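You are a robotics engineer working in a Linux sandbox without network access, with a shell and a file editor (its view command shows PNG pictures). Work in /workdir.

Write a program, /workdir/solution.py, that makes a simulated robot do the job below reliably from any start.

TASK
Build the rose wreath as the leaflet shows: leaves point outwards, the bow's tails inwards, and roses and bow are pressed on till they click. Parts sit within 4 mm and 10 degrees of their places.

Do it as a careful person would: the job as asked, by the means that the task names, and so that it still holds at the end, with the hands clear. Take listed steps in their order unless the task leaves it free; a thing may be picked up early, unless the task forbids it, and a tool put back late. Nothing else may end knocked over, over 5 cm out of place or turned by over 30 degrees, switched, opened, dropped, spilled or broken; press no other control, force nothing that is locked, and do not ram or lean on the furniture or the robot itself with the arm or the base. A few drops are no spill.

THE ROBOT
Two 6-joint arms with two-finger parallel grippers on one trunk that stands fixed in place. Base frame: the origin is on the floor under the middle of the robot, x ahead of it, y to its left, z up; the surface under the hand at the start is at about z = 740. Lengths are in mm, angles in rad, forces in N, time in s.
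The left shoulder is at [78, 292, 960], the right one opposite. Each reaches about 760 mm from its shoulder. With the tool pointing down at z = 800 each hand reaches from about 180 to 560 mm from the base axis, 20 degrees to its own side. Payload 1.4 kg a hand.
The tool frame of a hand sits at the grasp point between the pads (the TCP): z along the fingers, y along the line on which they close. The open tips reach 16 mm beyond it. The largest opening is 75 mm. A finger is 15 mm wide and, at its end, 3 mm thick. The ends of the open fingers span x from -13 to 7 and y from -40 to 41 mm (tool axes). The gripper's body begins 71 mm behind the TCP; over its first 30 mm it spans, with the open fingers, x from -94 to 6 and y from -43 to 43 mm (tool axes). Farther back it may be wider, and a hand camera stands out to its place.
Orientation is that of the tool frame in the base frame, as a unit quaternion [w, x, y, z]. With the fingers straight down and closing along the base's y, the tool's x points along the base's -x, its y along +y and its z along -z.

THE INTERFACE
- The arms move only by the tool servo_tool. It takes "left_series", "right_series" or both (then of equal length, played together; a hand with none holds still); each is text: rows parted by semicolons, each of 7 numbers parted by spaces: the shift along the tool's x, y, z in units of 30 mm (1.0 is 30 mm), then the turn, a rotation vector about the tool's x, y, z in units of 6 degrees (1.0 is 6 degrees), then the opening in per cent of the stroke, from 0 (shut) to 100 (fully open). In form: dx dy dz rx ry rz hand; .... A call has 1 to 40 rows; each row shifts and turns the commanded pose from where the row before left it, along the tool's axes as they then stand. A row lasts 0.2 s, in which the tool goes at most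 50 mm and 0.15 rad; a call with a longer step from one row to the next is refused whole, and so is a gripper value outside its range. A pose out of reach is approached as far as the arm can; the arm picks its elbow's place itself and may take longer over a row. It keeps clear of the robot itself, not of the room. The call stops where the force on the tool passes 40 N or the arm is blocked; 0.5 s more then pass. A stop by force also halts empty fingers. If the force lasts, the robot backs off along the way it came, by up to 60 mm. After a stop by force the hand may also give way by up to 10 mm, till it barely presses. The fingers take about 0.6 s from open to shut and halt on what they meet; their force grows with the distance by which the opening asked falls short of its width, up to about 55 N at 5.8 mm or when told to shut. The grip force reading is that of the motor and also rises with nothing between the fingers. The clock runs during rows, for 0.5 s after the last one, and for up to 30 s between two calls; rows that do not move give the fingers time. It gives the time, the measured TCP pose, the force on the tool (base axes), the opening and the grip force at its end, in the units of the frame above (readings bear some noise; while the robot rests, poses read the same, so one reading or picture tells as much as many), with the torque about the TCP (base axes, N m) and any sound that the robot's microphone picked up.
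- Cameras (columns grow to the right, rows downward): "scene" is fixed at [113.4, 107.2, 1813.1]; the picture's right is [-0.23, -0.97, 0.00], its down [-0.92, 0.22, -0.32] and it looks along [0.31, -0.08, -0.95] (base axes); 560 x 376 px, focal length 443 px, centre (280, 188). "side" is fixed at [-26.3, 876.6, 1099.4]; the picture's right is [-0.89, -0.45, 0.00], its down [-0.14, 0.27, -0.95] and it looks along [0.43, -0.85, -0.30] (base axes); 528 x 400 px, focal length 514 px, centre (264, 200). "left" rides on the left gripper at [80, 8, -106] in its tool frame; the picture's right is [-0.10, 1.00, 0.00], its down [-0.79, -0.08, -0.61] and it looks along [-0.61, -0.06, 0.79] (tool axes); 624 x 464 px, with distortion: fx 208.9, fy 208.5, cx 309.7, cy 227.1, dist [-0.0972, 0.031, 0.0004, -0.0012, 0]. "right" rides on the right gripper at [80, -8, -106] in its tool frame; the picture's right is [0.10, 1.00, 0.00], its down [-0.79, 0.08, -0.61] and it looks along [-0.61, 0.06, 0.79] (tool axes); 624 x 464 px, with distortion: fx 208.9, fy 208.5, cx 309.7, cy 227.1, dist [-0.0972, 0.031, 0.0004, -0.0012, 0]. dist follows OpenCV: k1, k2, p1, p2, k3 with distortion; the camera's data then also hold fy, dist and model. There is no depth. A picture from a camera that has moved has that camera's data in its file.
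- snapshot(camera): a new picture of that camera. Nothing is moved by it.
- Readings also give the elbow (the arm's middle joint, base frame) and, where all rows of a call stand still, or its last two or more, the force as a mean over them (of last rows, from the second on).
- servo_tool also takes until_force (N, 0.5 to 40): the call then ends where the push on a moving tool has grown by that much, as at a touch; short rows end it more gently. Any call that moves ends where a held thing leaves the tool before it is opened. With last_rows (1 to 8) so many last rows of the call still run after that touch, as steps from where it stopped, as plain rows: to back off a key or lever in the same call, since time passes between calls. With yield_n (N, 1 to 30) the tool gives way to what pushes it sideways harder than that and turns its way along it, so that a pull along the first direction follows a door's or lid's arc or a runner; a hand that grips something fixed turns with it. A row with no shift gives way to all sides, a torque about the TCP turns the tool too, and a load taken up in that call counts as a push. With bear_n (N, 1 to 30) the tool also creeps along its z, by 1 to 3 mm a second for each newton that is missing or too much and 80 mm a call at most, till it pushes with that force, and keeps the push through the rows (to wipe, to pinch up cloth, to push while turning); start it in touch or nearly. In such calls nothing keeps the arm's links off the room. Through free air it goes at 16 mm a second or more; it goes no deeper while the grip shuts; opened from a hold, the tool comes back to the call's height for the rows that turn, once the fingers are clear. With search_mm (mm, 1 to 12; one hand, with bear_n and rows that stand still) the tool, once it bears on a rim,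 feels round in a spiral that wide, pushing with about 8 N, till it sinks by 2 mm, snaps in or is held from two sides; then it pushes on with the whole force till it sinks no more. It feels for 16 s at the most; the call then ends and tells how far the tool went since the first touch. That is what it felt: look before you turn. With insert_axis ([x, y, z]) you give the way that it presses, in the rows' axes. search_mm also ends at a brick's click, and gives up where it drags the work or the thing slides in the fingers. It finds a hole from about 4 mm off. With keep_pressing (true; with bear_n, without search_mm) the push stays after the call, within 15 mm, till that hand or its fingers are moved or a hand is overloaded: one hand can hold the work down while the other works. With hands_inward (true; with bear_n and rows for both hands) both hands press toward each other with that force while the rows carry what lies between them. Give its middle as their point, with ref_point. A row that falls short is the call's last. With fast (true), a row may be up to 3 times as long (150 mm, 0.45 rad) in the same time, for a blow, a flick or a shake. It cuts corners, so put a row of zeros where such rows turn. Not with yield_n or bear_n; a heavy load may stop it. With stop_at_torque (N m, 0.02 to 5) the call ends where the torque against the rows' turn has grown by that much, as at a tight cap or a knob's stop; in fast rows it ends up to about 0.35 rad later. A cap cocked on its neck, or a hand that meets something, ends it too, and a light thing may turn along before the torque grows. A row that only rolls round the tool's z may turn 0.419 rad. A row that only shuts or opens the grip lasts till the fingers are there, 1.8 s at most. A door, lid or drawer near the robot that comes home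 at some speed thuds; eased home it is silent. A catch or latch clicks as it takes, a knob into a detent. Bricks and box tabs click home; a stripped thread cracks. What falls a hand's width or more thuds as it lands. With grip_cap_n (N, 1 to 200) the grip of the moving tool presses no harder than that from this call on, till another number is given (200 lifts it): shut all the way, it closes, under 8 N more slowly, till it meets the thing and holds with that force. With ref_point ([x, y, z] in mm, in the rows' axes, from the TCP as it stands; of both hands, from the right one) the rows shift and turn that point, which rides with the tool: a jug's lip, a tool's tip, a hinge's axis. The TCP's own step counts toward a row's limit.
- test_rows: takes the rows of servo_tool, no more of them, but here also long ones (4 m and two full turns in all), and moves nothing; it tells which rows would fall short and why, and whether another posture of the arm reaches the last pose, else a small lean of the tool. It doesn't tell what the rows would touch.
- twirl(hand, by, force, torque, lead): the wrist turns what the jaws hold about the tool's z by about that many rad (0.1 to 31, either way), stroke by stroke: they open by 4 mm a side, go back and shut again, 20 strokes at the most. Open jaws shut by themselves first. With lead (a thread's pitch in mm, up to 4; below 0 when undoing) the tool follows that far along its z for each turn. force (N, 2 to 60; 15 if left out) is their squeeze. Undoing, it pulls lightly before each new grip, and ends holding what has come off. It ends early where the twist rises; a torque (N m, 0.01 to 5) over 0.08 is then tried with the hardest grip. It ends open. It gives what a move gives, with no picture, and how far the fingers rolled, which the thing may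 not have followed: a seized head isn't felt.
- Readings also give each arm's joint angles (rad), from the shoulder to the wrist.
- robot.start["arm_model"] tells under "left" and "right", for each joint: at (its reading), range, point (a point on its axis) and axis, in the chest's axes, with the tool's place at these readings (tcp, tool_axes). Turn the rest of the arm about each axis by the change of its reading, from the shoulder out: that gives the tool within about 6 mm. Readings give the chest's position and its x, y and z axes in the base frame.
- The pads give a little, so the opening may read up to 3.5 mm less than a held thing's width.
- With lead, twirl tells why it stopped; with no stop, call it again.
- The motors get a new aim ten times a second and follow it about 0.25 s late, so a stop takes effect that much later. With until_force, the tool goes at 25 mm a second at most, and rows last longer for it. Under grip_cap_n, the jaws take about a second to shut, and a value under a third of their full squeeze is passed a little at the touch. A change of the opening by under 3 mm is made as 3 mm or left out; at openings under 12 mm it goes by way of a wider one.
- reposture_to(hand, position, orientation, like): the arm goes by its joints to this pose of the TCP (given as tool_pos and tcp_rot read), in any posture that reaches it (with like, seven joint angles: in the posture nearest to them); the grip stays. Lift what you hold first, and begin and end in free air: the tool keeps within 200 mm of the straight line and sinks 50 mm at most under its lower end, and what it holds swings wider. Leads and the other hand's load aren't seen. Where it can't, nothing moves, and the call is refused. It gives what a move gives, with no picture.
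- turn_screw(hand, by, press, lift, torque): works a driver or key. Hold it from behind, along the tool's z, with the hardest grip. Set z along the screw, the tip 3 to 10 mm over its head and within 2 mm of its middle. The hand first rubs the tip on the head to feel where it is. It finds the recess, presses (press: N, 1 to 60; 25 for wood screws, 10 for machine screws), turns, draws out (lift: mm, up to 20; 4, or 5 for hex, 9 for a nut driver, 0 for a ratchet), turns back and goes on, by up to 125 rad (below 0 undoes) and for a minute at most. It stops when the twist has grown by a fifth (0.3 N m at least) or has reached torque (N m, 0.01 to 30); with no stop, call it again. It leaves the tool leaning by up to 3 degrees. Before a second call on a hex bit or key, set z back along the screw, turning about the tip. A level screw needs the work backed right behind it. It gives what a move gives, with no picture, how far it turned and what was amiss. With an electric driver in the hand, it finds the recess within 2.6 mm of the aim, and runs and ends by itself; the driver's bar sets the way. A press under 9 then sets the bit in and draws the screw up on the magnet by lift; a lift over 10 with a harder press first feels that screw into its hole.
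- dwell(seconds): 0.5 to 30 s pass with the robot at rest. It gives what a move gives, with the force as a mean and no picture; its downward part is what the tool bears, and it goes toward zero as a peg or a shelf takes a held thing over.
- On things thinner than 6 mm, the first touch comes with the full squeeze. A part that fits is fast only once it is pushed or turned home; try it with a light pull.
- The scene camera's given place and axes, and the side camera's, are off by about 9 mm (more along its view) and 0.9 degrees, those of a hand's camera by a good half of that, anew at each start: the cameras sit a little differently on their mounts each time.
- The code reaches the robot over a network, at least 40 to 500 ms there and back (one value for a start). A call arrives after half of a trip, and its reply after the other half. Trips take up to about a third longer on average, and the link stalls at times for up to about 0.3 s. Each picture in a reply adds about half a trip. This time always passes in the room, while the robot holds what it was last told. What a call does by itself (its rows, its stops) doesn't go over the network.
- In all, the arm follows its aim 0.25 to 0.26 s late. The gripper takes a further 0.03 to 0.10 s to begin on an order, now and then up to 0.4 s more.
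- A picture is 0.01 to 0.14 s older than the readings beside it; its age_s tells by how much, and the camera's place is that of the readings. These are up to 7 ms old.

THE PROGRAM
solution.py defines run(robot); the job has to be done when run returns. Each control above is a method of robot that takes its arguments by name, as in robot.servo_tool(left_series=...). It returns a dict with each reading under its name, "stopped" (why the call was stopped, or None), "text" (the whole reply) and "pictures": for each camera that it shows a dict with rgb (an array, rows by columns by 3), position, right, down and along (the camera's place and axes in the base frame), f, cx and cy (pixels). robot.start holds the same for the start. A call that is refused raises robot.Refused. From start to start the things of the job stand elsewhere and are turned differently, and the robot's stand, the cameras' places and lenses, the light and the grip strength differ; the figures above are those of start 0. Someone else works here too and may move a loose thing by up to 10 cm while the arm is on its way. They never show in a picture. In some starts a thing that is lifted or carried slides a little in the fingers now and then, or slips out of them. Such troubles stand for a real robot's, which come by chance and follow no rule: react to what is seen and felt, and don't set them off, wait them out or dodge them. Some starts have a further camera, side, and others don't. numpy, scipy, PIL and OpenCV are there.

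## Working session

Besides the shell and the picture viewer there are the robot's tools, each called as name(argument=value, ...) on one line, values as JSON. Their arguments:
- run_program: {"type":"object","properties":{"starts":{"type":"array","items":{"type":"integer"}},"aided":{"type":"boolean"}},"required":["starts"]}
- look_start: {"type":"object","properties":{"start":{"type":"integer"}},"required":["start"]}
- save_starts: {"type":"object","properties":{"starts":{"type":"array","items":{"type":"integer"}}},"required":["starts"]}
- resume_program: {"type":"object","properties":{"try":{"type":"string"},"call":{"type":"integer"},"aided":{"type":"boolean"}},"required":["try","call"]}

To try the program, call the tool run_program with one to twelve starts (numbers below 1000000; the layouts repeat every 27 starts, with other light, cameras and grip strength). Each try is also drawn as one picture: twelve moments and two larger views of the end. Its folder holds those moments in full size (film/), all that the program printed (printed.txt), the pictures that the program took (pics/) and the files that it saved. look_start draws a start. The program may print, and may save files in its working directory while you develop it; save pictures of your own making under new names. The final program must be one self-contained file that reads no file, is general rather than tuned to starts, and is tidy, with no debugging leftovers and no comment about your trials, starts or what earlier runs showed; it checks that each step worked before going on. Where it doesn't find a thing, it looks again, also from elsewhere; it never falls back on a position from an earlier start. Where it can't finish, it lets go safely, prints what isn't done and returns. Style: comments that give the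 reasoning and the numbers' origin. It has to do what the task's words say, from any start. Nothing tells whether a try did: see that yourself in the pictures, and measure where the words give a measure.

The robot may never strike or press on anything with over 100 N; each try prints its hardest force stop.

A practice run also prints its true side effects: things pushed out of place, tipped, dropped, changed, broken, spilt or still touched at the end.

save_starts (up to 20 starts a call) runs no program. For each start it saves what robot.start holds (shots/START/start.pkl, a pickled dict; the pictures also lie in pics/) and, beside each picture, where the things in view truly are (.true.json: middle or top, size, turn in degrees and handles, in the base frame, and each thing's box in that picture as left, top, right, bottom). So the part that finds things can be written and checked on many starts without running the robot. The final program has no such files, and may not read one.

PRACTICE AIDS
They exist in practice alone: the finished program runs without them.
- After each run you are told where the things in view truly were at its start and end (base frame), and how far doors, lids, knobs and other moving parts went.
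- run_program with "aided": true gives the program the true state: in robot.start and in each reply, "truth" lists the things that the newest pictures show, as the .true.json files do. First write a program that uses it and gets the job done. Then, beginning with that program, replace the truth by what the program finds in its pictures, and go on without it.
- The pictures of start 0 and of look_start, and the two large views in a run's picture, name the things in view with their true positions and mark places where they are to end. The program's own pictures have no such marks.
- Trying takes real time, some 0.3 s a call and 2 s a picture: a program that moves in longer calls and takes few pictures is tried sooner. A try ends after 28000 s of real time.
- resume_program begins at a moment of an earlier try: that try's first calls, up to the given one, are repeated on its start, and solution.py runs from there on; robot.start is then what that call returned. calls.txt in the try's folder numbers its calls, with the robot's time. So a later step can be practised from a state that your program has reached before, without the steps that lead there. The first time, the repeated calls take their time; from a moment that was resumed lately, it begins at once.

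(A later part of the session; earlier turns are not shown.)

```bash
cd /workdir && cat src/g_grasps.py src/h_bench.py
```

```text
# ---------------------------------------------------------------- grasps

APPROACH = 38.0  # the straight run along the fingers before a grasp and after a release


def grips(kind):
    """Pairs of faces that the fingers can close on: middle, direction, width, cost, and whether the part can be fitted so."""
    across = [rot_z(angle)[:, 0] for angle in np.arange(0, 180, 15) * DEG]
    if kind in ROSES:
        return [([0, 0, 20], [1, 0, 0], 44, 0, True), ([0, 0, 4], [1, 0, 0], 26, 0.8, False)]
    if kind == "leaf":
        return [([24, 0, 17.3], [0, 1, 0], 37.2, 0, True), ([0, 0, 0], [0, 1, 0], 6.9, 1.5, False), ([0, 0, -4], [1, 0, 0], 3, 2, False)] + \
               [([25, 12 * side, 18], unit(np.array([-0.25, -0.2 * side, 1])), 3, 2, False) for side in (-1, 1)]
    if kind == "bow":
        return [([0, 0, 20], [1, 0, 0], 19, 0.2, True), ([0, 0, 18], [0, 1, 0], 62.6, 0, True)] + \
               [([0, 0, 4], way, 26, 1.5, False) for way in across[::2]]
    return [([*polar(RING_MID, angle), 9.5], rot_z(angle * DEG)[:, 0], 34.6, abs(angle) / 30, True) for angle in (0, -15, 15, -29, 29)] + \
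           [([*polar(RING_MID, angle), 18.5], way, 5.7, 2.5, False) for angle in PEGS[kind] for way in across]


class Grasps:
    """All the ways to hold one kind of part, as tool poses in the part's frame."""

    DEPTHS = {5: 0.0, 8: 0.05, 11: 0.25, 13: 0.6}  # the tool's z at the contact, and the cost of so little overlap
    # A grasp may be askew, for a part that is hard to reach: the part then lines up as the fingers close.
    SKEWS = [np.zeros(3)] + [rot_y(way) @ [angle * DEG, 0, 0] for angle in (12, 24) for way in np.arange(0, 360, 60) * DEG]

    def __init__(self, kind):
        self.points = thin(SHAPES[kind].surface, 2.5).astype(np.float32)
        # A rose is the same at every turn about its axis.
        self.turns = np.array([pose(rot_z(angle * DEG)) for angle in range(0, 360, 15 if kind in ROSES else 360)])
        rounds = np.array([rot_y(angle) @ rot_z(flip) for angle in np.arange(0, 360, 7.5) * DEG for flip in (0, np.pi)])
        columns = []
        for grip, (middle, way, width, cost, fits) in enumerate(grips(kind)):
            frame = Rotation.align_vectors([way], [[0, 1, 0]])[0].as_matrix()
            for depth, shallow in self.DEPTHS.items():
                straight = stack(frame @ rounds, middle) @ pose(None, [0, 0, -depth])
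                for skew in self.SKEWS[:1 if cost > 2 else None]:
                    angle = np.linalg.norm(skew)
                    tools = stack(frame @ rot(skew) @ rounds, middle) @ pose(None, [0, 0, -depth])
                    numbers = width, cost + shallow + angle / (8 * DEG), fits and angle < 0.3, grip
                    columns.append((tools.astype(np.float32), straight.astype(np.float32), *(np.full(len(rounds), x) for x in numbers)))
        self.tools, self.held, self.widths, self.costs, self.fits, self.grip = (np.concatenate(column) for column in zip(*columns))
        self.needs = np.full(len(self.tools), -1.0)

    def span(self, tools, beside):
        """How far from the middle the part reaches between the fingers; endless if it meets the body."""
        local = (self.points - tools[:, None, :3, 3]) @ tools[:, :3, :3]
        x, y, z = np.moveaxis(local, -1, 0)
        between_fingers = (z < 16 + beside) & (x < 7 + beside) & (x > finger_back(z) - beside)
        return np.where(z.min(1) < -55, np.inf, (np.abs(y) * between_fingers).max(1))

    def opening(self, chosen):
        """The opening that each grasp needs; endless where the fingers would close on something else."""
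        unknown = np.unique(chosen[self.needs[chosen] < 0])
        for some in np.array_split(unknown, len(unknown) // 200 + 1):
            wide = 2 * self.span(self.tools[some], 3.0)
            sound = (2 * self.span(self.held[some], 0.5) < self.widths[some] + 4) & (wide < 67)
            self.needs[some] = np.where(sound, np.minimum(wide + 14, 75), np.inf)
        return self.needs[chosen]


grasps_of = functools.lru_cache(Grasps)


def effort(arm, T, width, least):
    """What it costs an arm to work at each tool pose; endless if a joint has less room than the least."""
    costs = np.full(len(T), np.inf)
    likely = np.flatnonzero((T[:, 2, 2] < -0.5) & (T[:, 2, 3] + 16 * T[:, 2, 2] - np.abs(T[:, 2, 1]) * (width / 2 + 3) > TABLE))
    if len(likely):
        room = np.minimum(arm.room(T[likely]), arm.room(T[likely] @ pose(None, [0, 0, -APPROACH])))
        # The joints' jitter grows as the arm nears a stop or stretches out.
        costs[likely] = np.where(room > least, 5 * np.maximum(0.2 - room, 0) + 2 * (1 + T[likely, 2, 2]), np.inf)
    return costs


def hindrance(T, opening, width, heights):
    """What the things around add to that, when the hand comes in along its fingers and shuts them."""
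    back = [T @ pose(None, [0, 0, -APPROACH * share]) for share in (0.3, 0.65, 1)]
    good = np.isfinite(opening)
    for poses, widths in ((T, opening), (T, width), *((poses, opening) for poses in back)):
        good[good] = heights.free(poses[good], widths[good])
    roomy = good.copy()
    roomy[good] = heights.free(T[good], opening[good], beside=4) & heights.free(back[0][good], opening[good], 4, 3)
    return np.where(good, 0.8 * ~roomy, np.inf)


def takes(arm, grasps, P, chosen, tools, heights, least=-0.04, extra=None):
    """For each pose of a part and each chosen grasp: the least cost over the part's turns, and the tool pose that has it.

    Where an extra cost for each pair is given, only the cheapest pair of all is sure to be worked out."""
    T = (P[:, None, None] @ grasps.turns @ tools[:, None]).astype(np.float32)
    shape, T = T.shape[:3], T.reshape(-1, 4, 4)
    numbers = np.broadcast_to(chosen[:, None], shape).ravel()
    bounds = effort(arm, T, grasps.widths[numbers], least) + (0 if extra is None else np.repeat(extra.ravel(), shape[2]))
    order, costs = np.argsort(bounds)[:np.isfinite(bounds).sum()], np.full(len(T), np.inf)
    for begin in range(0, len(order), 500):
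        some = order[begin:begin + 500]
        if extra is not None and costs.min() <= bounds[some[0]]:
            break
        costs[some] = bounds[some] + hindrance(T[some], grasps.opening(numbers[some]), grasps.widths[numbers[some]], heights)
    best = costs.reshape(shape).argmin(2) + shape[2] * np.arange(shape[0] * shape[1]).reshape(shape[:2])
    return costs[best], T[best].astype(float)


def varied(tools, costs, count):
    """The cheapest of each bunch of grasps that point alike."""
    order, cell = np.argsort(costs)[:np.isfinite(costs).sum()], 0.15
    while len(order) > count:
        features = np.c_[tools[order, :3, 2] / cell, tools[order, :3, 0] / 1.2, tools[order, :3, 3] / (150 * cell)]
        order, cell = order[np.sort(np.unique(features.round(), axis=0, return_index=True)[1])], cell * 1.3
        if cell > 1:
            break
    return order[:count]


class Planner:
    """Works out the next move for one loose part: to a seat, or to a spot from which it can be brought there."""

    DETOUR = 3.0  # the cost of putting a part down and taking it up again

    def __init__(self, arms, part, seats, direct, heights, reserved, spots):
        """seats holds, for each way to fit the part, the poses that it goes through; direct tells whether it is due.

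        reserved is heights with the wreath's place filled, and spots are places to put it down, each with a cost."""
        self.arms, self.part, self.seats, self.direct = arms, part, seats, direct
        self.heights, self.reserved, self.spots, self.grasps = heights, reserved, spots, grasps_of(part.kind)

    def seating(self, arm, chosen, tools):
        least = 0.03 if arm.load else 0.12  # a part never lies in the fingers quite as planned
        costs, T = takes(arm, self.grasps, np.concatenate(self.seats), chosen, tools, self.heights, least)
        costs, T = (each.reshape(self.seats.shape[:2] + each.shape[1:]) for each in (costs, T))
        return np.where(self.grasps.fits[chosen], costs.mean(1), np.inf), T[:, -1]

    def onward(self, P):
        """What it will cost to go on from each pose."""
        grasps, best = self.grasps, np.full(len(P), np.inf)
        plain = np.flatnonzero(grasps.fits & (grasps.costs < 0.55))
        for arm in self.arms:
            rest = self.seating(arm, plain, grasps.held[plain])[0].min(0) + grasps.costs[plain]
            some = varied(grasps.tools[plain], rest, 20)
            if len(some):
                costs, _ = takes(arm, grasps, P, plain[some], grasps.tools[plain[some]], self.heights, 0.05)
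                best = np.minimum(best, (costs + rest[some]).min(1))
        # Where one more detour is needed, nearer and more upright is better.
        distance = np.linalg.norm(P[:, :2, 3] - self.seats[:, -1, :2, 3].mean(0), axis=1)
        return np.minimum(best, 1.5 * self.DETOUR + distance / 100 + 2 * (1 - P[:, 2, 2]))

    def releases(self):
        """Poses in which the part may be let go, and what each costs; it may lean, as long as it falls the right way."""
        kind, poses, costs = self.part.kind, [], []
        tilts = [0, 64] if kind in ROSES and self.part.T[2, 2] < 0.9 else RESTS[kind][:1]
        for tilt in tilts:
            yaws = np.arange(0, 360, 360 if kind in ROSES and not tilt else 30) * DEG
            R = np.tile([rot_z(yaw) for yaw in yaws], (len(self.spots), 1, 1))
            spots = np.repeat(self.spots, len(yaws), 0)
            P = resting(self.part.shape, R @ rot_y(tilt * DEG), spots[:, :2], self.heights)
            under = self.reserved.under(spread_out(P, self.part.shape.sparse), 8)
            flat = (np.ptp(under, axis=1) < 1) & (under[:, 0] < BOARD_TOP + 1)
            R, spots, onward = R[flat], spots[flat], self.onward(P[flat]) + spots[flat, 2]
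            for lean in [(0, 0), (0, 18), (0, -18), (18, 0), (-18, 0)]:
                poses.append(resting(self.part.shape, R @ rot(np.r_[lean, 0] * DEG) @ rot_y(tilt * DEG), spots[:, :2], self.heights))
                costs.append(self.DETOUR + onward + 1.2 * any(lean))
        return pose(None, 1.5 * UP) @ np.concatenate(poses), np.concatenate(costs)

    def deliver(self, arm, chosen, tools, spent):
        """The cheapest end for any of some grasps: the cost, the grasp's place in the list, the tool's pose and the seat's number."""
        best = (np.inf, None, None, None)
        if self.direct:
            costs, T = self.seating(arm, chosen, tools)
            seat, i = np.unravel_index((costs + spent).argmin(), costs.shape)
            best = (costs[seat, i] + spent[i], i, T[seat, i], seat)
        if best[0] > spent.min() + self.DETOUR + 0.5 and len(self.releases[1]):
            some = varied(tools, spent, 36)
            costs, T = takes(arm, self.grasps, self.releases[0], chosen[some], tools[some], self.heights, 0, self.releases[1][:, None] + spent[some])
            spot, i = np.unravel_index(costs.argmin(), costs.shape)
            best = min(best, (costs[spot, i], some[i], T[spot, i], None), key=lambda each: each[0])
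        return best

    def plan(self):
        """The cost of the whole move, the arm, the grasp and the tool's pose at the part; awkward grasps are only tried in need."""
        grasps, best = self.grasps, (np.inf, None, None, None)
        for low, high in ((0, 0.7), (0.7, 2.4), (2.4, 9)):
            if best[0] < low + self.DETOUR + 1:
                break
            chosen, options = np.flatnonzero((grasps.costs >= low) & (grasps.costs < high)), []
            for arm in self.arms:
                (costs,), (T,) = takes(arm, grasps, self.part.T[None], chosen, grasps.tools[chosen], self.heights)
                spent = costs + grasps.costs[chosen] + 1.5 * np.array([(arm.side, grasps.grip[i]) in self.part.failed for i in chosen])
                good = varied(grasps.tools[chosen], spent, 250)
                options += [(spent[good].min(), arm, chosen[good], spent[good], T[good])] if len(good) else []
            for least, arm, numbers, spent, T in sorted(options, key=lambda option: option[0]):
                if least < best[0]:
                    cost, i, _, _ = self.deliver(arm, numbers, grasps.held[numbers], spent)
                    best = (cost, arm, numbers[i], T[i]) if cost < best[0] else best
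        return best
# ---------------------------------------------------------------- the bench: moving about and looking

class Part:
    """One of the sixteen parts; once it sits on an arc, its pose follows that arc's."""

    def __init__(self, kind, T):
        self.kind, self.shape, self.host, self.local = kind, SHAPES[kind], None, T
        self.seat, self.setbacks = None, 0
        self.failed = set()  # the arms and grips with which it could not be fitted

    @property
    def T(self):
        return self.local if self.host is None else self.host.T @ self.local

    @T.setter
    def T(self, T):
        self.local = T if self.host is None else inv(self.host.T) @ T

    @property
    def middle(self):
        return apply(self.T, self.shape.middle)


class Bench:
    """Both arms, and what is known of the table and the things on it."""

    def __init__(self, robot):
        self.robot = robot
        self.arms = [Arm(robot, "left"), Arm(robot, "right")]
        self.parts, self.ground, self.calibration, self.scene_pose = [], Heights(), None, None
        self.tints = {}  # for each camera, the colours of the table and of the boards

    def other(self, arm):
        return self.arms[arm is self.arms[0]]

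    def nearest_arm(self, point):
        return min(self.arms, key=lambda arm: np.linalg.norm(arm.kin.foot - point[:2]))

    def things(self, *skipped):
        skipped += tuple(arm.load for arm in self.arms)
        return [(part.shape, part.T) for part in self.parts if part not in skipped]

    def around(self, point, *skipped, radius=190):
        return [(shape, T) for shape, T in self.things(*skipped) if np.linalg.norm(apply(T, shape.middle) - point) < radius]

    def heights(self, *skipped):
        return self.ground.including(self.things(*skipped))

    def airspace(self):
        """The heights for moving about: a part, 33 mm high, may lie anywhere, since things get moved unseen."""
        return Heights(np.maximum(self.heights().top, np.minimum(self.ground.top, BOARD_TOP) + 33))

    # ---- moving

    def route(self, arm, goal, heights, balls=None):
        """The lowest free way to a pose: up, across with the joints turning evenly, and down."""
        start, seat = arm.tool, arm.seat()
        low, high = sorted((start[2, 3], goal[2, 3]))
        for level in (low, high, *(high + rise for rise in (12, 25, 40, 60, 90, 130, 190))):
            first, last = (self.raised(arm, T, level) for T in (start, goal))
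            ends = arm.kin.inverse(inv(seat) @ np.array([first, last]))
            if np.isnan(ends).any():
                continue
            count = int(np.abs((ends[1] - ends[0]) * [1, 1, 1, 0.8, 0.6, 0.6]).max() / 0.04) + 1
            swept = np.array([seat @ arm.kin.forward(q) for q in np.linspace(*ends, 2 * (count // 2) + 3)])
            even = swept.copy()
            even[:, 2, 3] = np.linspace(first[2, 3], last[2, 3], len(even))
            for across in (even, swept):
                # The tool strays by about a centimetre on the move.
                if arm.room(across).min() > -0.1 and heights.free(across, max(arm.width, arm.opening * 0.75), 12, 7).all() \
                        and (not arm.load or heights.clears(across @ arm.hold, arm.load.shape.sparse, 14, 8).all()):
                    legs = [(start, first, line(start, first, 25)), (first, last, across[2::2]), (last, goal, line(last, goal, 25))]
                    legs = [arm.posture(leg) for A, B, leg in legs if gap(A, B)[0] + 100 * gap(A, B)[1] > 1]
                    least = balls and min(30, apart(arm_balls(arm, arm.q), balls) - 12)
                    if not any(np.isnan(leg).any() for leg in legs) and \
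                            (not balls or all(apart(arm_balls(arm, q), balls) > least for leg in legs for q in leg)):
                        return legs
        return None

    def raised(self, arm, T, level):
        """A pose lifted to a level; an arm that is nearly stretched out draws in as it rises."""
        rise, inward = max(0, level - T[2, 3]), unit(np.r_[arm.kin.foot - T[:2, 3], 0])
        options = np.array([shifted(T, rise * (UP + share * inward)) for share in (0, 0.25, 0.5, 0.8)])
        return options[np.minimum(arm.room(options), min(0, arm.room(T) - 0.01)).argmax()]

    def travel(self, arm, goal):
        """Bring an arm to a pose; the other one first makes way, unless it holds a part."""
        other = self.other(arm)
        if not other.load and goal is not arm.parking:
            self.park(other)
        legs = self.route(arm, goal, self.airspace(), arm_balls(other, other.q))
        if legs is None:
            raise Trouble("no free way for the %s arm" % arm.side)
        for leg in legs:
            arm.follow(leg, rest=1)

    def park(self, arm):
        other = self.other(arm)
        if gap(arm.tool, arm.parking)[0] > 40:
            if not other.load and self.route(arm, arm.parking, self.airspace(), arm_balls(other, other.q)) is None:
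                self.travel(other, other.parking)
            self.travel(arm, arm.parking)

    # ---- looking

    def snap(self, arm, learn=False):
        """A picture by a hand's camera; the boards' edges in it can refine the calibration."""
        reply = self.robot.snapshot(camera=arm.side)
        picture = reply["pictures"][arm.side]
        arm.note(camera_pose(picture) @ inv(arm.mount))
        view = View(picture, arm.camera(arm.q, arm.slack)[0], *self.tints.get(arm.side, ()))
        view.arm, view.q, view.slack, view.width = arm, arm.q, arm.slack, arm.width
        view = view.behind([(hand_shape(round(each.width)), each.tool) for each in self.arms])
        if learn:
            self.calibration.measure(view.behind(self.things()))
            self.calibration.solve(1)
            view.T = arm.camera(arm.q, arm.slack)[0]
        note(self, view, reply)  #DEV
        return view

    def overview(self):
        """A picture by the scene camera, with both arms out of its way."""
        for arm in self.arms:
            self.park(arm)
        return View(self.robot.snapshot(camera="scene")["pictures"]["scene"], self.scene_pose, *self.tints.get("scene", ()))

    def viewpoints(self, arm, targets, distances, wish, heights):
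        """Free poses from which the camera sees some points, the best first; wish gives the cost of each direction to look from."""
        target, other, sightlines = targets.mean(0), self.other(arm), self.heights()
        azimuth = np.arctan2(*(target[:2] - arm.kin.foot)[::-1])
        out, side, roll = grid(np.arange(-0.5, 1.3, 0.2), np.arange(-0.9, 0.91, 0.3), np.arange(-1.8, 1.9, 0.36)).T
        R = Rotation.from_euler("ZYX", np.c_[azimuth + 0 * out, -out, side]).as_matrix() @ \
            Rotation.from_rotvec(np.outer(roll, UP)).as_matrix() @ TOOL_DOWN
        # The fingers hide the lower half of the picture; these directions lie in the upper one.
        sights = [distance * unit(np.array([a, b, 1.0])) for distance in distances for a in (-0.3, -0.12) for b in (-0.5, 0, 0.5)]
        T = np.concatenate([stack(R, target - R @ (arm.eye[:3, 3] + sight)) for sight in sights])
        T = T[arm.room(T) > 0.06]
        T = T[heights.free(T, 75, 20, 12)]
        if not len(T):
            return
        eyes, postures = (T @ arm.eye)[:, :3, 3], arm.posture(T)
        rays = targets[:, None] + (eyes[:, None] - targets)[:, :, None] * np.linspace(0.2, 1, 12)[:, None]
        blocked = rays[..., 2] < sightlines.under(rays, 4)
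        balls = arm_balls(other, other.q)
        if other.load:  # the balls are made smaller, as what they hold has gaps
            blocked |= (np.linalg.norm(rays[..., None, :] - balls[0][1:], axis=-1) < 0.75 * balls[1][1:]).any(-1)
        hidden = blocked.any(2).mean(1)
        costs = wish(unit(eyes - target)) + np.linalg.norm(eyes - target, axis=1) / 250 + 0.08 * np.abs(postures - arm.q).max(1) + 4 * hidden
        for i in np.argsort(costs):
            # A hand that is watched still has to sink and lean, hence the wide berth.
            if hidden[i] < 0.65 and (not other.load or apart(arm_balls(arm, postures[i]), balls) > 45):
                self.last = costs[i], hidden[i], np.linalg.norm(eyes[i] - target), unit(eyes[i] - target)  #DEV
                yield T[i]

    def stand(self, targets, wish, arms, distances=(165, 215, 290)):
        """Bring the first of some arms that can see some points to its viewpoint, and give that arm."""
        heights = self.airspace()
        for arm in arms:
            other = self.other(arm)
            for T in itertools.islice(self.viewpoints(arm, np.reshape(targets, (-1, 3)), distances, wish, heights), 0, 24, 4):
                if self.route(arm, T, heights, other.load and arm_balls(other, other.q)) is not None:
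                    self.travel(arm, T)
                    return arm
        raise Trouble("no viewpoint")

    def close_views(self, point, count=2):
        """Pictures of a point from steeply above, and then from other sides."""
        arm, views = self.nearest_arm(point), []
        for _ in range(count):
            had = unit(np.reshape([view.T[:3, 3] - point for view in views], (-1, 3)))
            wish = lambda ways: 3 * np.maximum(ways @ had.T - 0.6, 0).sum(1) + np.abs(ways[:, 2] - (0.65 if views else 0.9)) * (1 if views else 3)
            views.append(self.snap(self.stand(point, wish, [arm, self.other(arm)]), learn=True))
        return views

    # ---- getting to know the table

    def calibrate(self):
        """Find the two boards from above, learn the arms' errors from pictures of them, and map the table."""
        for arm in self.arms:
            arm.swing(arm.parking)
        scene, turns = self.overview(), np.arange(-24, 25, 2) * DEG
        first = find_board(scene, (280, -560), (620, 680), turns)[1]
        sides = ((-620, first[1] - 380), (first[1] + 380, 740))  # the gap between the boards is wider than the wreath
        second = max((find_board(scene, (280, low), (620, high), turns) for low, high in sides if low < high), key=lambda found: found[0])[1]
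        boards = sorted((first, second), key=lambda place: -place[1])
        self.calibration, views = Calibration(self.arms, boards), []
        for arm, own in zip(self.arms, boards):
            for between_boards, distance, roll, out, side in Calibration.POSTURES:
                target = np.r_[np.mean(boards, 0)[:2] if between_boards else own[:2], TABLE]
                azimuth = np.arctan2(*(target[:2] - arm.kin.foot)[::-1])
                R = np.array([rot_z(azimuth) @ rot_y(-out - more) @ rot_x(side * arm.sign) @ rot_z(roll * arm.sign) @ TOOL_DOWN
                              for more in np.arange(0, 0.8, 0.1)])
                T = stack(R, target - R @ (arm.eye[:3, 3] + distance * np.array([-0.2, 0, 0.98])))
                for reachable in T[arm.room(T) > 0.1][:1]:
                    arm.swing(reachable)
                    views.append(self.snap(arm))
            arm.swing(arm.parking)
        self.calibration.start(views)
        boards = self.calibration.boards
        guesses = [Guess(BOARD, lying(place), loose(1e-3, 1e-5), [scene], trust=on_top) for place in boards]
        fit(guesses, (12, 8, 5, 3, 2, 2), [loose(12, 0.016)])
        scene.T = self.scene_pose = guesses[0].views[0].T
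        points = np.vstack([apply(lying(place, BOARD_TOP), at_height(grid(*[np.arange(-100, 101, 8)] * 2), 0)) for place in boards])
        for name, own in (("scene", [scene]), *((arm.side, [view for view in views if view.arm is arm]) for arm in self.arms)):
            board = np.median(np.concatenate([view.board_tints(points) for view in own]))
            self.tints[name] = np.median([view.wood for view in own], 0), board
            for view in own:
                view.board = board
        self.ground = map_table([scene] + views, boards)
        return [scene] + views

    def missing(self):
        return [kind for kind, count in STOCK.items() for _ in range(count - sum(part.kind == kind for part in self.parts))]

    def recount(self, views):
        """Find missing parts in some pictures; whatever is doubtful in them gets a closer look."""
        find_parts(views, self.ground, self.things, self.missing, self.close_views, lambda kind, T: self.parts.append(Part(kind, T)))

    def hunt(self):
        """Look all over the table for missing parts."""
        views, boards = [self.overview()], self.calibration.boards
        for y in np.linspace(boards[0, 1] + 130, boards[1, 1] - 190, 4):
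            for x in boards[:, 0].mean() + np.array([-130, 170]):
                point = np.array([x, y, BOARD_TOP]) + np.r_[np.random.uniform(-30, 30, 2), 0]
                with contextlib.suppress(Trouble):
                    views.append(self.snap(self.stand(point, lambda ways: 3 - 3 * ways[:, 2], [self.nearest_arm(point)], (270, 330)), learn=True))
        self.recount(views)

    def inspect(self, part, hints=()):
        """Measure a loose part's pose from near by; if it is not there any more, look for it."""
        views = self.close_views(part.middle)
        for last in (False, True):
            near = [view.behind(self.around(part.middle, part)) for view in views]
            quality, _, T = search([part.kind], part.middle, 12, near, self.heights(part), [part.T, *hints])
            mark(views, "look %.2f" % quality, (part.kind, T))  #DEV
            if quality > (FOUND if last else SURE):
                part.T = T
                return
            if not last:
                views += self.close_views(part.middle, 3)[1:]
        self.parts.remove(part)
        self.recount(views)
        raise Trouble("the %s is not where it was" % NAMES[part.kind])
```

```bash
cd /workdir && cat src/i_wreath.py src/j_fitting.py
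```

```text
# ---------------------------------------------------------------- the wreath

# The leaves' tips reach to 133 mm from the ring's middle; more is cleared, as the ring slides while it is built.
WREATH_RADIUS, PLACE_RADIUS = 135.0, 146.0
# The middles of the dovetail (towards the quarter before) and of the socket (towards the next one), on an arc.
# A joint can be pulled 2 mm apart; they coincide when it is half way.
JOINTS = {way: pose(rot_z(45 * way * DEG), [*polar(RING_MID, 45 * way, 0.5 * way - 6), 0]) for way in (-1, 1)}
JOINT_PLAY = loose([0.4, 0.7, 0.3], [0.01, 0.01, 0.02])


class Seat:
    """Where one part belongs: its quarter of the ring, counted anticlockwise from the loop, and its pose on that arc."""

    def __init__(self, kind, quarter, radius=None, degrees=0.0):
        self.kind, self.quarter, self.part = kind, quarter, None
        self.local = np.eye(4) if radius is None else pose(rot_z(degrees * DEG), [*polar(radius, degrees), RING_TOP])


def leaflet():
    """The leaflet's steps.  A leaf's x points outwards; so does the bow's, which turns its tails inwards."""
    plain = (1, 2, 3)
    return {"the looped arc": [Seat("looped", 0)],
            "the two side arcs": [Seat("plain", 1), Seat("plain", 3)],
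            "the last arc": [Seat("plain", 2)],
            "the five leaves": [Seat("leaf", 0, SLOT_RADIUS, angle) for angle in SLOTS["looped"]]
            + [Seat("leaf", quarter, SLOT_RADIUS) for quarter in plain],
            "the orange roses": [Seat("orange", quarter, RING_MID, PEGS["plain"][0]) for quarter in plain],
            "the white roses": [Seat("white", quarter, RING_MID, PEGS["plain"][1]) for quarter in plain],
            "the bow": [Seat("bow", 0, RING_MID)]}


def flattened(T):
    return lying([*T[:2, 3], heading_of(T)])


def distances(part, places):
    """How near a part comes to each of some places on the table."""
    return np.linalg.norm(apply(part.T, part.shape.sparse)[:, None, :2] - places, axis=2).min(0)


class Wreath:
    """What has been built so far, and where it lies."""

    def __init__(self, bench):
        self.bench, self.steps, self.site = bench, leaflet(), None
        self.seats = sum(self.steps.values(), [])

    @property
    def arcs(self):
        return {seat.quarter: seat.part for seat in self.seats if seat.part and seat.kind in ARCS}

    @property
    def frame(self):
        return self.arcs[0].T if self.arcs else self.site

    def undone(self):
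        return [name for name, seats in self.steps.items() if not all(seat.part for seat in seats)]

    def neighbours(self, quarter):
        return {way: self.arcs[(quarter + way) % 4] for way in (-1, 1) if (quarter + way) % 4 in self.arcs}

    def place(self, seat):
        """A seat's pose; that of an arc follows from its neighbours."""
        if seat.kind not in ARCS and seat.quarter in self.arcs:
            return self.arcs[seat.quarter].T @ seat.local
        options = [arc.T @ JOINTS[-way] @ inv(JOINTS[way]) for way, arc in self.neighbours(seat.quarter).items()]
        options = options or [self.frame @ pose(rot_z(seat.quarter * np.pi / 2))]
        return between(options[0], options[-1], 0.5) @ seat.local

    def holds(self, seat, T):
        """Whether a part with this pose sits in a seat, with some of the allowed 4 mm and 10 degrees to spare."""
        middle, place = pose(None, SHAPES[seat.kind].middle), self.place(seat)
        if seat.kind == "looped":  # it may lie anywhere near the place that was chosen
            return gap(T, flattened(T))[1] < 3 * DEG and abs((T @ middle)[2, 3] - TABLE - middle[2, 3]) < 3.2 and gap(T, place)[0] < 12
        distance, angle = gap(T @ middle, place @ middle)
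        say("    holds", seat.kind, seat.quarter, (inv(place @ middle) @ T @ middle)[:3, 3], rotvec((inv(place) @ T)[:3, :3]) / DEG)  #DEV
        return distance < 3.2 and (np.arccos(min(T[2, 2], 1)) if seat.kind in ROSES else angle) < 8 * DEG

    def fill(self, seat, part):
        T = part.T
        seat.part, part.seat, part.host = part, seat, None if seat.kind in ARCS else self.arcs[seat.quarter]
        part.T = flattened(T) if seat.kind in ARCS else T

    def empty(self, seat):
        part, T = seat.part, seat.part.T
        seat.part = part.seat = part.host = None
        part.T = T

    def choose_site(self):
        """A place between the boards, well within both arms' reach, from which few parts have to be cleared away."""
        boards = self.bench.calibration.boards
        places = grid(boards[:, 0].mean() + np.arange(-50, 71, 10), np.arange(boards[1, 1], boards[0, 1], 6))
        # A finger at the ring's outside needs 119 mm from its middle.
        costs = 0.5 * np.maximum(119 - self.bench.ground.room(places, TABLE), 0) + np.linalg.norm(places - [390, 40], axis=1) / 50
        for part in self.bench.parts:
            costs += (part.kind != "looped") * (distances(part, places) < PLACE_RADIUS) * (1 + 2 * part.setbacks)
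        self.site = lying([*places[costs.argmin()], 0])

    def measure(self, views, part, T, spread, reaches):
        """Fit a part and the ring together, and update the ring; gives the part's guess and the ring's share of outline found.

        The last camera is taken as exact, so that everything comes out as that arm reckons, whatever its small errors."""
        bench, middle = self.bench, self.frame[:3, 3]
        arcs = {quarter: arc for quarter, arc in self.arcs.items() if arc is not part}
        views = [view.behind(bench.around(middle, part, *arcs.values(), radius=240)) for view in views]
        ring = [(arc.shape, arc.T) for arc in arcs.values()]
        # Green on green makes no edge to go by.
        guesses = [Guess(part.shape, T, spread, [view.behind(ring if part.kind in ARCS + ("leaf",) else []) for view in views])]
        for number, (shape, known) in enumerate(ring):
            hiding = [(part.shape, T)] + ring[:number] + ring[number + 1:]
            guesses.append(Guess(shape, flattened(known), loose([4, 4, 1.5], [0.005, 0.005, 0.04]), [view.behind(hiding) for view in views], middle))
        numbers = {quarter: number + 1 for number, quarter in enumerate(arcs)}
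        ties = [(numbers[k], numbers[(k + 1) % 4], JOINTS[1], JOINTS[-1], JOINT_PLAY) for k in numbers if (k + 1) % 4 in numbers]
        fit(guesses, reaches, [loose(1.2, 0.003)] * (len(views) - 1) + [loose(0.01, 1e-5)], ties)
        share = sum(guess.met.sum() for guess in guesses[1:]) / max(sum(guess.shown.sum() for guess in guesses[1:]), 10) if arcs else 1
        moved = [twist(arc.T, guess.T, arc.middle)[[0, 1, 2]].round(1) for arc, guess in zip(arcs.values(), guesses[1:])]  #DEV
        say("    measure", (twist(T, guesses[0].T, apply(T, part.shape.middle)) / ([1] * 3 + [DEG] * 3)), guesses[0].met.round(), guesses[0].shown.round(), "ring %.2f" % share, *moved)  #DEV
        if share > 0.4:
            for arc, guess in zip(arcs.values(), guesses[1:]):
                arc.T = guess.T
        mark(guesses[0].views, "measure", (part.kind, guesses[0].T), *[(arc.kind, arc.T) for arc in arcs.values()])  #DEV
        return guesses[0], share

    def relocate(self, views):
        """Find the wreath again after it has been shifted as a whole."""
        middle, rng = self.frame[:3, 3], np.random.default_rng()
        best, spread = np.eye(4)[None], np.array([60, 60, 0.3])
        for blur in (8, 5, 3, 1.5, 0):
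            x, y, turn = (rng.normal(size=(1500, 3)) * spread).T
            R = Rotation.from_rotvec(np.outer(turn, UP)).as_matrix()
            moves = best[rng.integers(len(best), size=1500)] @ stack(R, middle - R @ middle + np.c_[x, y, 0 * x])
            scores = sum(cover(seat.part.shape, views, middle, blur)(moves @ seat.part.T) for seat in self.seats if seat.part)
            best, spread = moves[np.argsort(-scores)[:10]], spread / 2.5
        for arc in self.arcs.values():
            arc.T = best[0] @ arc.T
# ---------------------------------------------------------------- fitting one part

ROUGH, FINE = (8, 5, 3, 2, 2), (5, 3, 2, 2)  # how far from an outline edges are looked for, in pixels, round by round


def held_pose(arm, views, spread, things=()):
    """The held part's guess; if it has slid or turned in the fingers, other poses about the closing line are tried."""
    shape, rng, best = arm.load.shape, np.random.default_rng(), None
    views = [view.behind(things) for view in views]
    for attempt in range(30):
        slip = pose(None, [0, 0, 8]) @ small(rng.normal(size=6) * [4, 0.5, 4, 0.06, 0.3, 0.06] * (attempt > 0)) @ pose(None, [0, 0, -8])
        guess = Guess(shape, arm.tool @ slip @ arm.hold, spread, views)
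        fit([guess], ROUGH)
        best = max(best or guess, guess, key=lambda each: each.share * each.met.sum())
        if attempt in (0, 10, 20) and best.share > 0.6:
            break
    say("    held", attempt, twist(arm.tool @ arm.hold, best.T, apply(best.T, shape.middle)) / ([1] * 3 + [DEG] * 3), best.met.round(), best.shown.round())  #DEV
    mark(views, "held %.2f" % best.share, (arm.load.kind, best.T))  #DEV
    return best


def offsets(count, spacing):
    """Aims for one attempt after another: the middle twice, then a spiral round it."""
    numbers = np.maximum(np.arange(count) - 1, 0)
    return spacing * np.sqrt(numbers)[:, None] * np.c_[np.cos(2.4 * numbers), np.sin(2.4 * numbers), 0 * numbers]


def leaf_tilt(side, share=1.0):
    """A leaf goes in with its blades raised and one side down, so that a corner of its tab leads."""
    return rot_y(-20 * DEG * share) @ rot_x(20 * DEG * share * side)


class Fitting:
    """Brings a held part into its seat.  The arm can place it to a millimetre or so, which the fits only just allow;
    so both cameras measure it against the ring before each attempt, and its depth afterwards tells whether it went in."""

    def __init__(self, wreath, arm, seat):
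        self.wreath, self.bench, self.arm, self.seat = wreath, wreath.bench, arm, seat
        self.part, self.witness = arm.load, None

    @property
    def now(self):
        return self.arm.tool @ self.arm.hold

    def go(self, T, within=None, step=4.0, touching=False):
        self.arm.go(T @ inv(self.arm.hold), within, step, touching)

    def arrive(self, T, points):
        """Carry the part to a pose over its seat, and have the other hand's camera watch it and some points from the side."""
        bench, other = self.bench, self.bench.other(self.arm)
        bench.travel(self.arm, T @ inv(self.arm.hold))
        points = np.vstack([points, np.add(points, 22 * UP)])
        own = unit((self.arm.tool @ self.arm.eye)[:3, 3] - points.mean(0))
        with contextlib.suppress(Trouble):  # one camera will do if it must
            self.witness = bench.stand(points, lambda ways: 2.5 * (ways @ own) ** 2 + 2.5 * np.abs(ways[:, 2] - 0.55), [other], (215, 265, 320, 390))
        say("   witness", self.witness and bench.last, "own", own)  #DEV
        self.gauge(loose(2, 0.06), ROUGH)

    def views(self):
        return [self.bench.snap(arm) for arm in (self.witness, self.arm) if arm]

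    def gauge(self, spread=loose(0.8, 0.03), reaches=FINE):
        """Measure the part in the fingers and the ring."""
        arm, views = self.arm, self.views()
        guess, ring = self.wreath.measure(views, self.part, self.now, spread, reaches)
        if ring < 0.4:
            self.wreath.relocate([view.behind([(self.part.shape, self.now)]) for view in views])
            self.wreath.measure(views, self.part, self.now, spread, ROUGH)
            raise Trouble("the wreath has moved")
        if guess.share < 0.5:
            start = held_pose(arm, guess.views, loose(2, 0.06)).T
            guess, _ = self.wreath.measure(views, self.part, start, loose(2, 0.06), ROUGH)
        if guess.share < 0.3:
            raise Trouble("the %s is not seen in the fingers" % NAMES[self.part.kind])
        arm.hold = inv(arm.tool) @ guess.T

    # ---- arcs

    def arc_pose(self, heights, pinned, offset):
        """The pose with its two joints at these heights over their places, one of them exactly over its own."""
        place, neighbours = self.wreath.place(self.seat), self.wreath.neighbours(self.seat.quarter)
        ends = {way: (neighbours[way].T @ JOINTS[-way] if way in neighbours else place @ JOINTS[way])[:3, 3] + heights[way] * UP for way in JOINTS}
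        chord, own = unit(ends[1] - ends[-1]), (JOINTS[1] - JOINTS[-1])[:3, 3]
        R = rot_z(np.arctan2(chord[1], chord[0])) @ rot_y(-np.arcsin(chord[2])) @ rot_z(-np.arctan2(own[1], own[0]))
        return pose(R, ends[pinned] + offset - R @ JOINTS[pinned][:3, 3])

    def join_arc(self):
        """Lower the arc half way into one joint after the other, then right down.  An end that waits is kept clear by a tilt."""
        ways, clear, half = list(self.wreath.neighbours(self.seat.quarter)), RING_TOP + 2.2, 6.5
        joint = lambda way: self.wreath.neighbours(self.seat.quarter)[way].T @ JOINTS[-way]
        over = shifted(self.wreath.place(self.seat), (clear + 12) * UP)
        self.arrive(over, [joint(way)[:3, 3] + RING_TOP * UP for way in ways])
        waiting = ways
        for offset in offsets(5 + 4 * len(ways), 0.6):
            way = waiting[0]
            offset = offset - 0.5 * way * joint(way)[:3, 1]  # the dovetail is chamfered, but the arcs' ends are not
            far = (clear + 9, clear) if -way in waiting else (half + 1, half) if -way in ways else (clear, half)
            self.go(self.arc_pose({way: clear + 1, -way: far[0]}, way, offset), 1.0)
            self.gauge()
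            self.go(self.arc_pose({way: clear, -way: far[0]}, way, offset), 0.7)
            say("   arc over", way, offset, (inv(joint(way)) @ self.now @ JOINTS[way])[:3, 3])  #DEV
            self.go(self.arc_pose({way: half, -way: far[1]}, way, offset), step=2, touching=True)
            self.gauge(loose(1, 0.05))
            say("   arc down", *[(inv(joint(w)) @ self.now @ JOINTS[w])[:3, 3] for w in ways], self.arm.force)  #DEV
            waiting = [each for each in ways if (self.now @ JOINTS[each] - joint(each))[2, 3] > RING_TOP - 3.3]
            if not waiting:
                return self.go(self.arc_pose({-1: -1, 1: -1}, way, 0), step=2, touching=True)
        raise Trouble("the arc does not go into its joint")

    # ---- leaves

    def plant_leaf(self, side):
        """The tab has half a millimetre of play.  Tilted, its lowest corner finds the slot from 2 mm off;
        drawn into the slot's own corner, it is then raised upright."""
        corner, slot_corner = np.array([-1.2, -2.95 * side, -TAB]), np.array([-1.75, -3.55 * side, 0])

        def at(x, y, z, share=1.0):
            R = leaf_tilt(side, share)
            return self.wreath.place(self.seat) @ pose(R, slot_corner + [x, y * side, z] - R @ corner)

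        def slide(*poses):
            path = [line(A @ inv(self.arm.hold), B @ inv(self.arm.hold), 1.5) for A, B in zip((self.now,) + poses, poses)]
            self.arm.follow(self.arm.posture(np.vstack(path)), touching=True)

        where = lambda: (apply(inv(self.wreath.place(self.seat)) @ self.now, corner) - slot_corner) * [1, side, 1]
        self.arrive(at(2.7, 3.8, 18), self.wreath.place(self.seat)[:3, 3] + 4 * UP)
        for x, y, _ in offsets(10, 0.6):
            self.go(at(2.7 + x, 3.8 + y, 4), 1.0)
            self.gauge()
            self.go(at(2.7 + x, 3.8 + y, 1.5), 0.7)
            say("   leaf over", where())  #DEV
            # The soft wrist gives by half of this stroke.
            slide(at(2.2 + x, 3.2 + y, -1.5), at(-3.4 + x, -6.4 + y, -3.5))
            self.go(shifted(self.now, -2 * UP), step=1, touching=True)
            self.gauge(loose(0.8, 0.05))
            say("   leaf in", where(), self.arm.force)  #DEV
            if where()[2] < -1.4:
                slide(at(0.8, 0.8, -4.5, 0.75), at(0.5, 0.5, -5.5, 0.5), at(0.4, 0.4, -6.5, 0.25), at(0.5, 0.6, -7.5, 0))
                self.gauge(loose(1, 0.05))
                say("   leaf upright", where(), self.arm.force)  #DEV
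                if where()[2] < -3.5:
                    return self.go(at(0.55, 0.6, -TAB - 1, 0), step=2, touching=True)
            self.go(shifted(self.now, 7 * UP))
        raise Trouble("the leaf does not go into its slot")

    # ---- roses and bow

    def press_on(self, T):
        """Set the socket on the peg, where it sinks to a detent 2 mm short of home, and press till it clicks."""
        host = self.wreath.arcs[self.seat.quarter]
        local = inv(host.T) @ T
        at = lambda offset: shifted(host.T @ local, offset)
        self.arrive(at(45 * UP), T[:3, 3] + 10 * UP)  # from this height the hand's own camera still sees the peg
        self.arm.clicked = False
        for offset in offsets(9, 0.8):
            self.go(at(offset + 11.5 * UP), 1.0, step=6)
            self.gauge()
            self.go(at(offset + 10 * UP), 0.7)
            say("   peg over", (self.now - at(0))[:3, 3])  #DEV
            self.go(at(offset + 1.5 * UP), step=2, touching=True)
            say("   peg down", (self.now - at(0))[:3, 3], self.arm.force)  #DEV
            if (self.now - at(0))[2, 3] < 4.5:  # on top of the peg it stays at 7 mm
                self.arm.press(self.now[:3, 3], (8, 14, 20, 26, 32))
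            if self.arm.clicked:
                return
        raise Trouble("the %s does not click on" % NAMES[self.part.kind])
```

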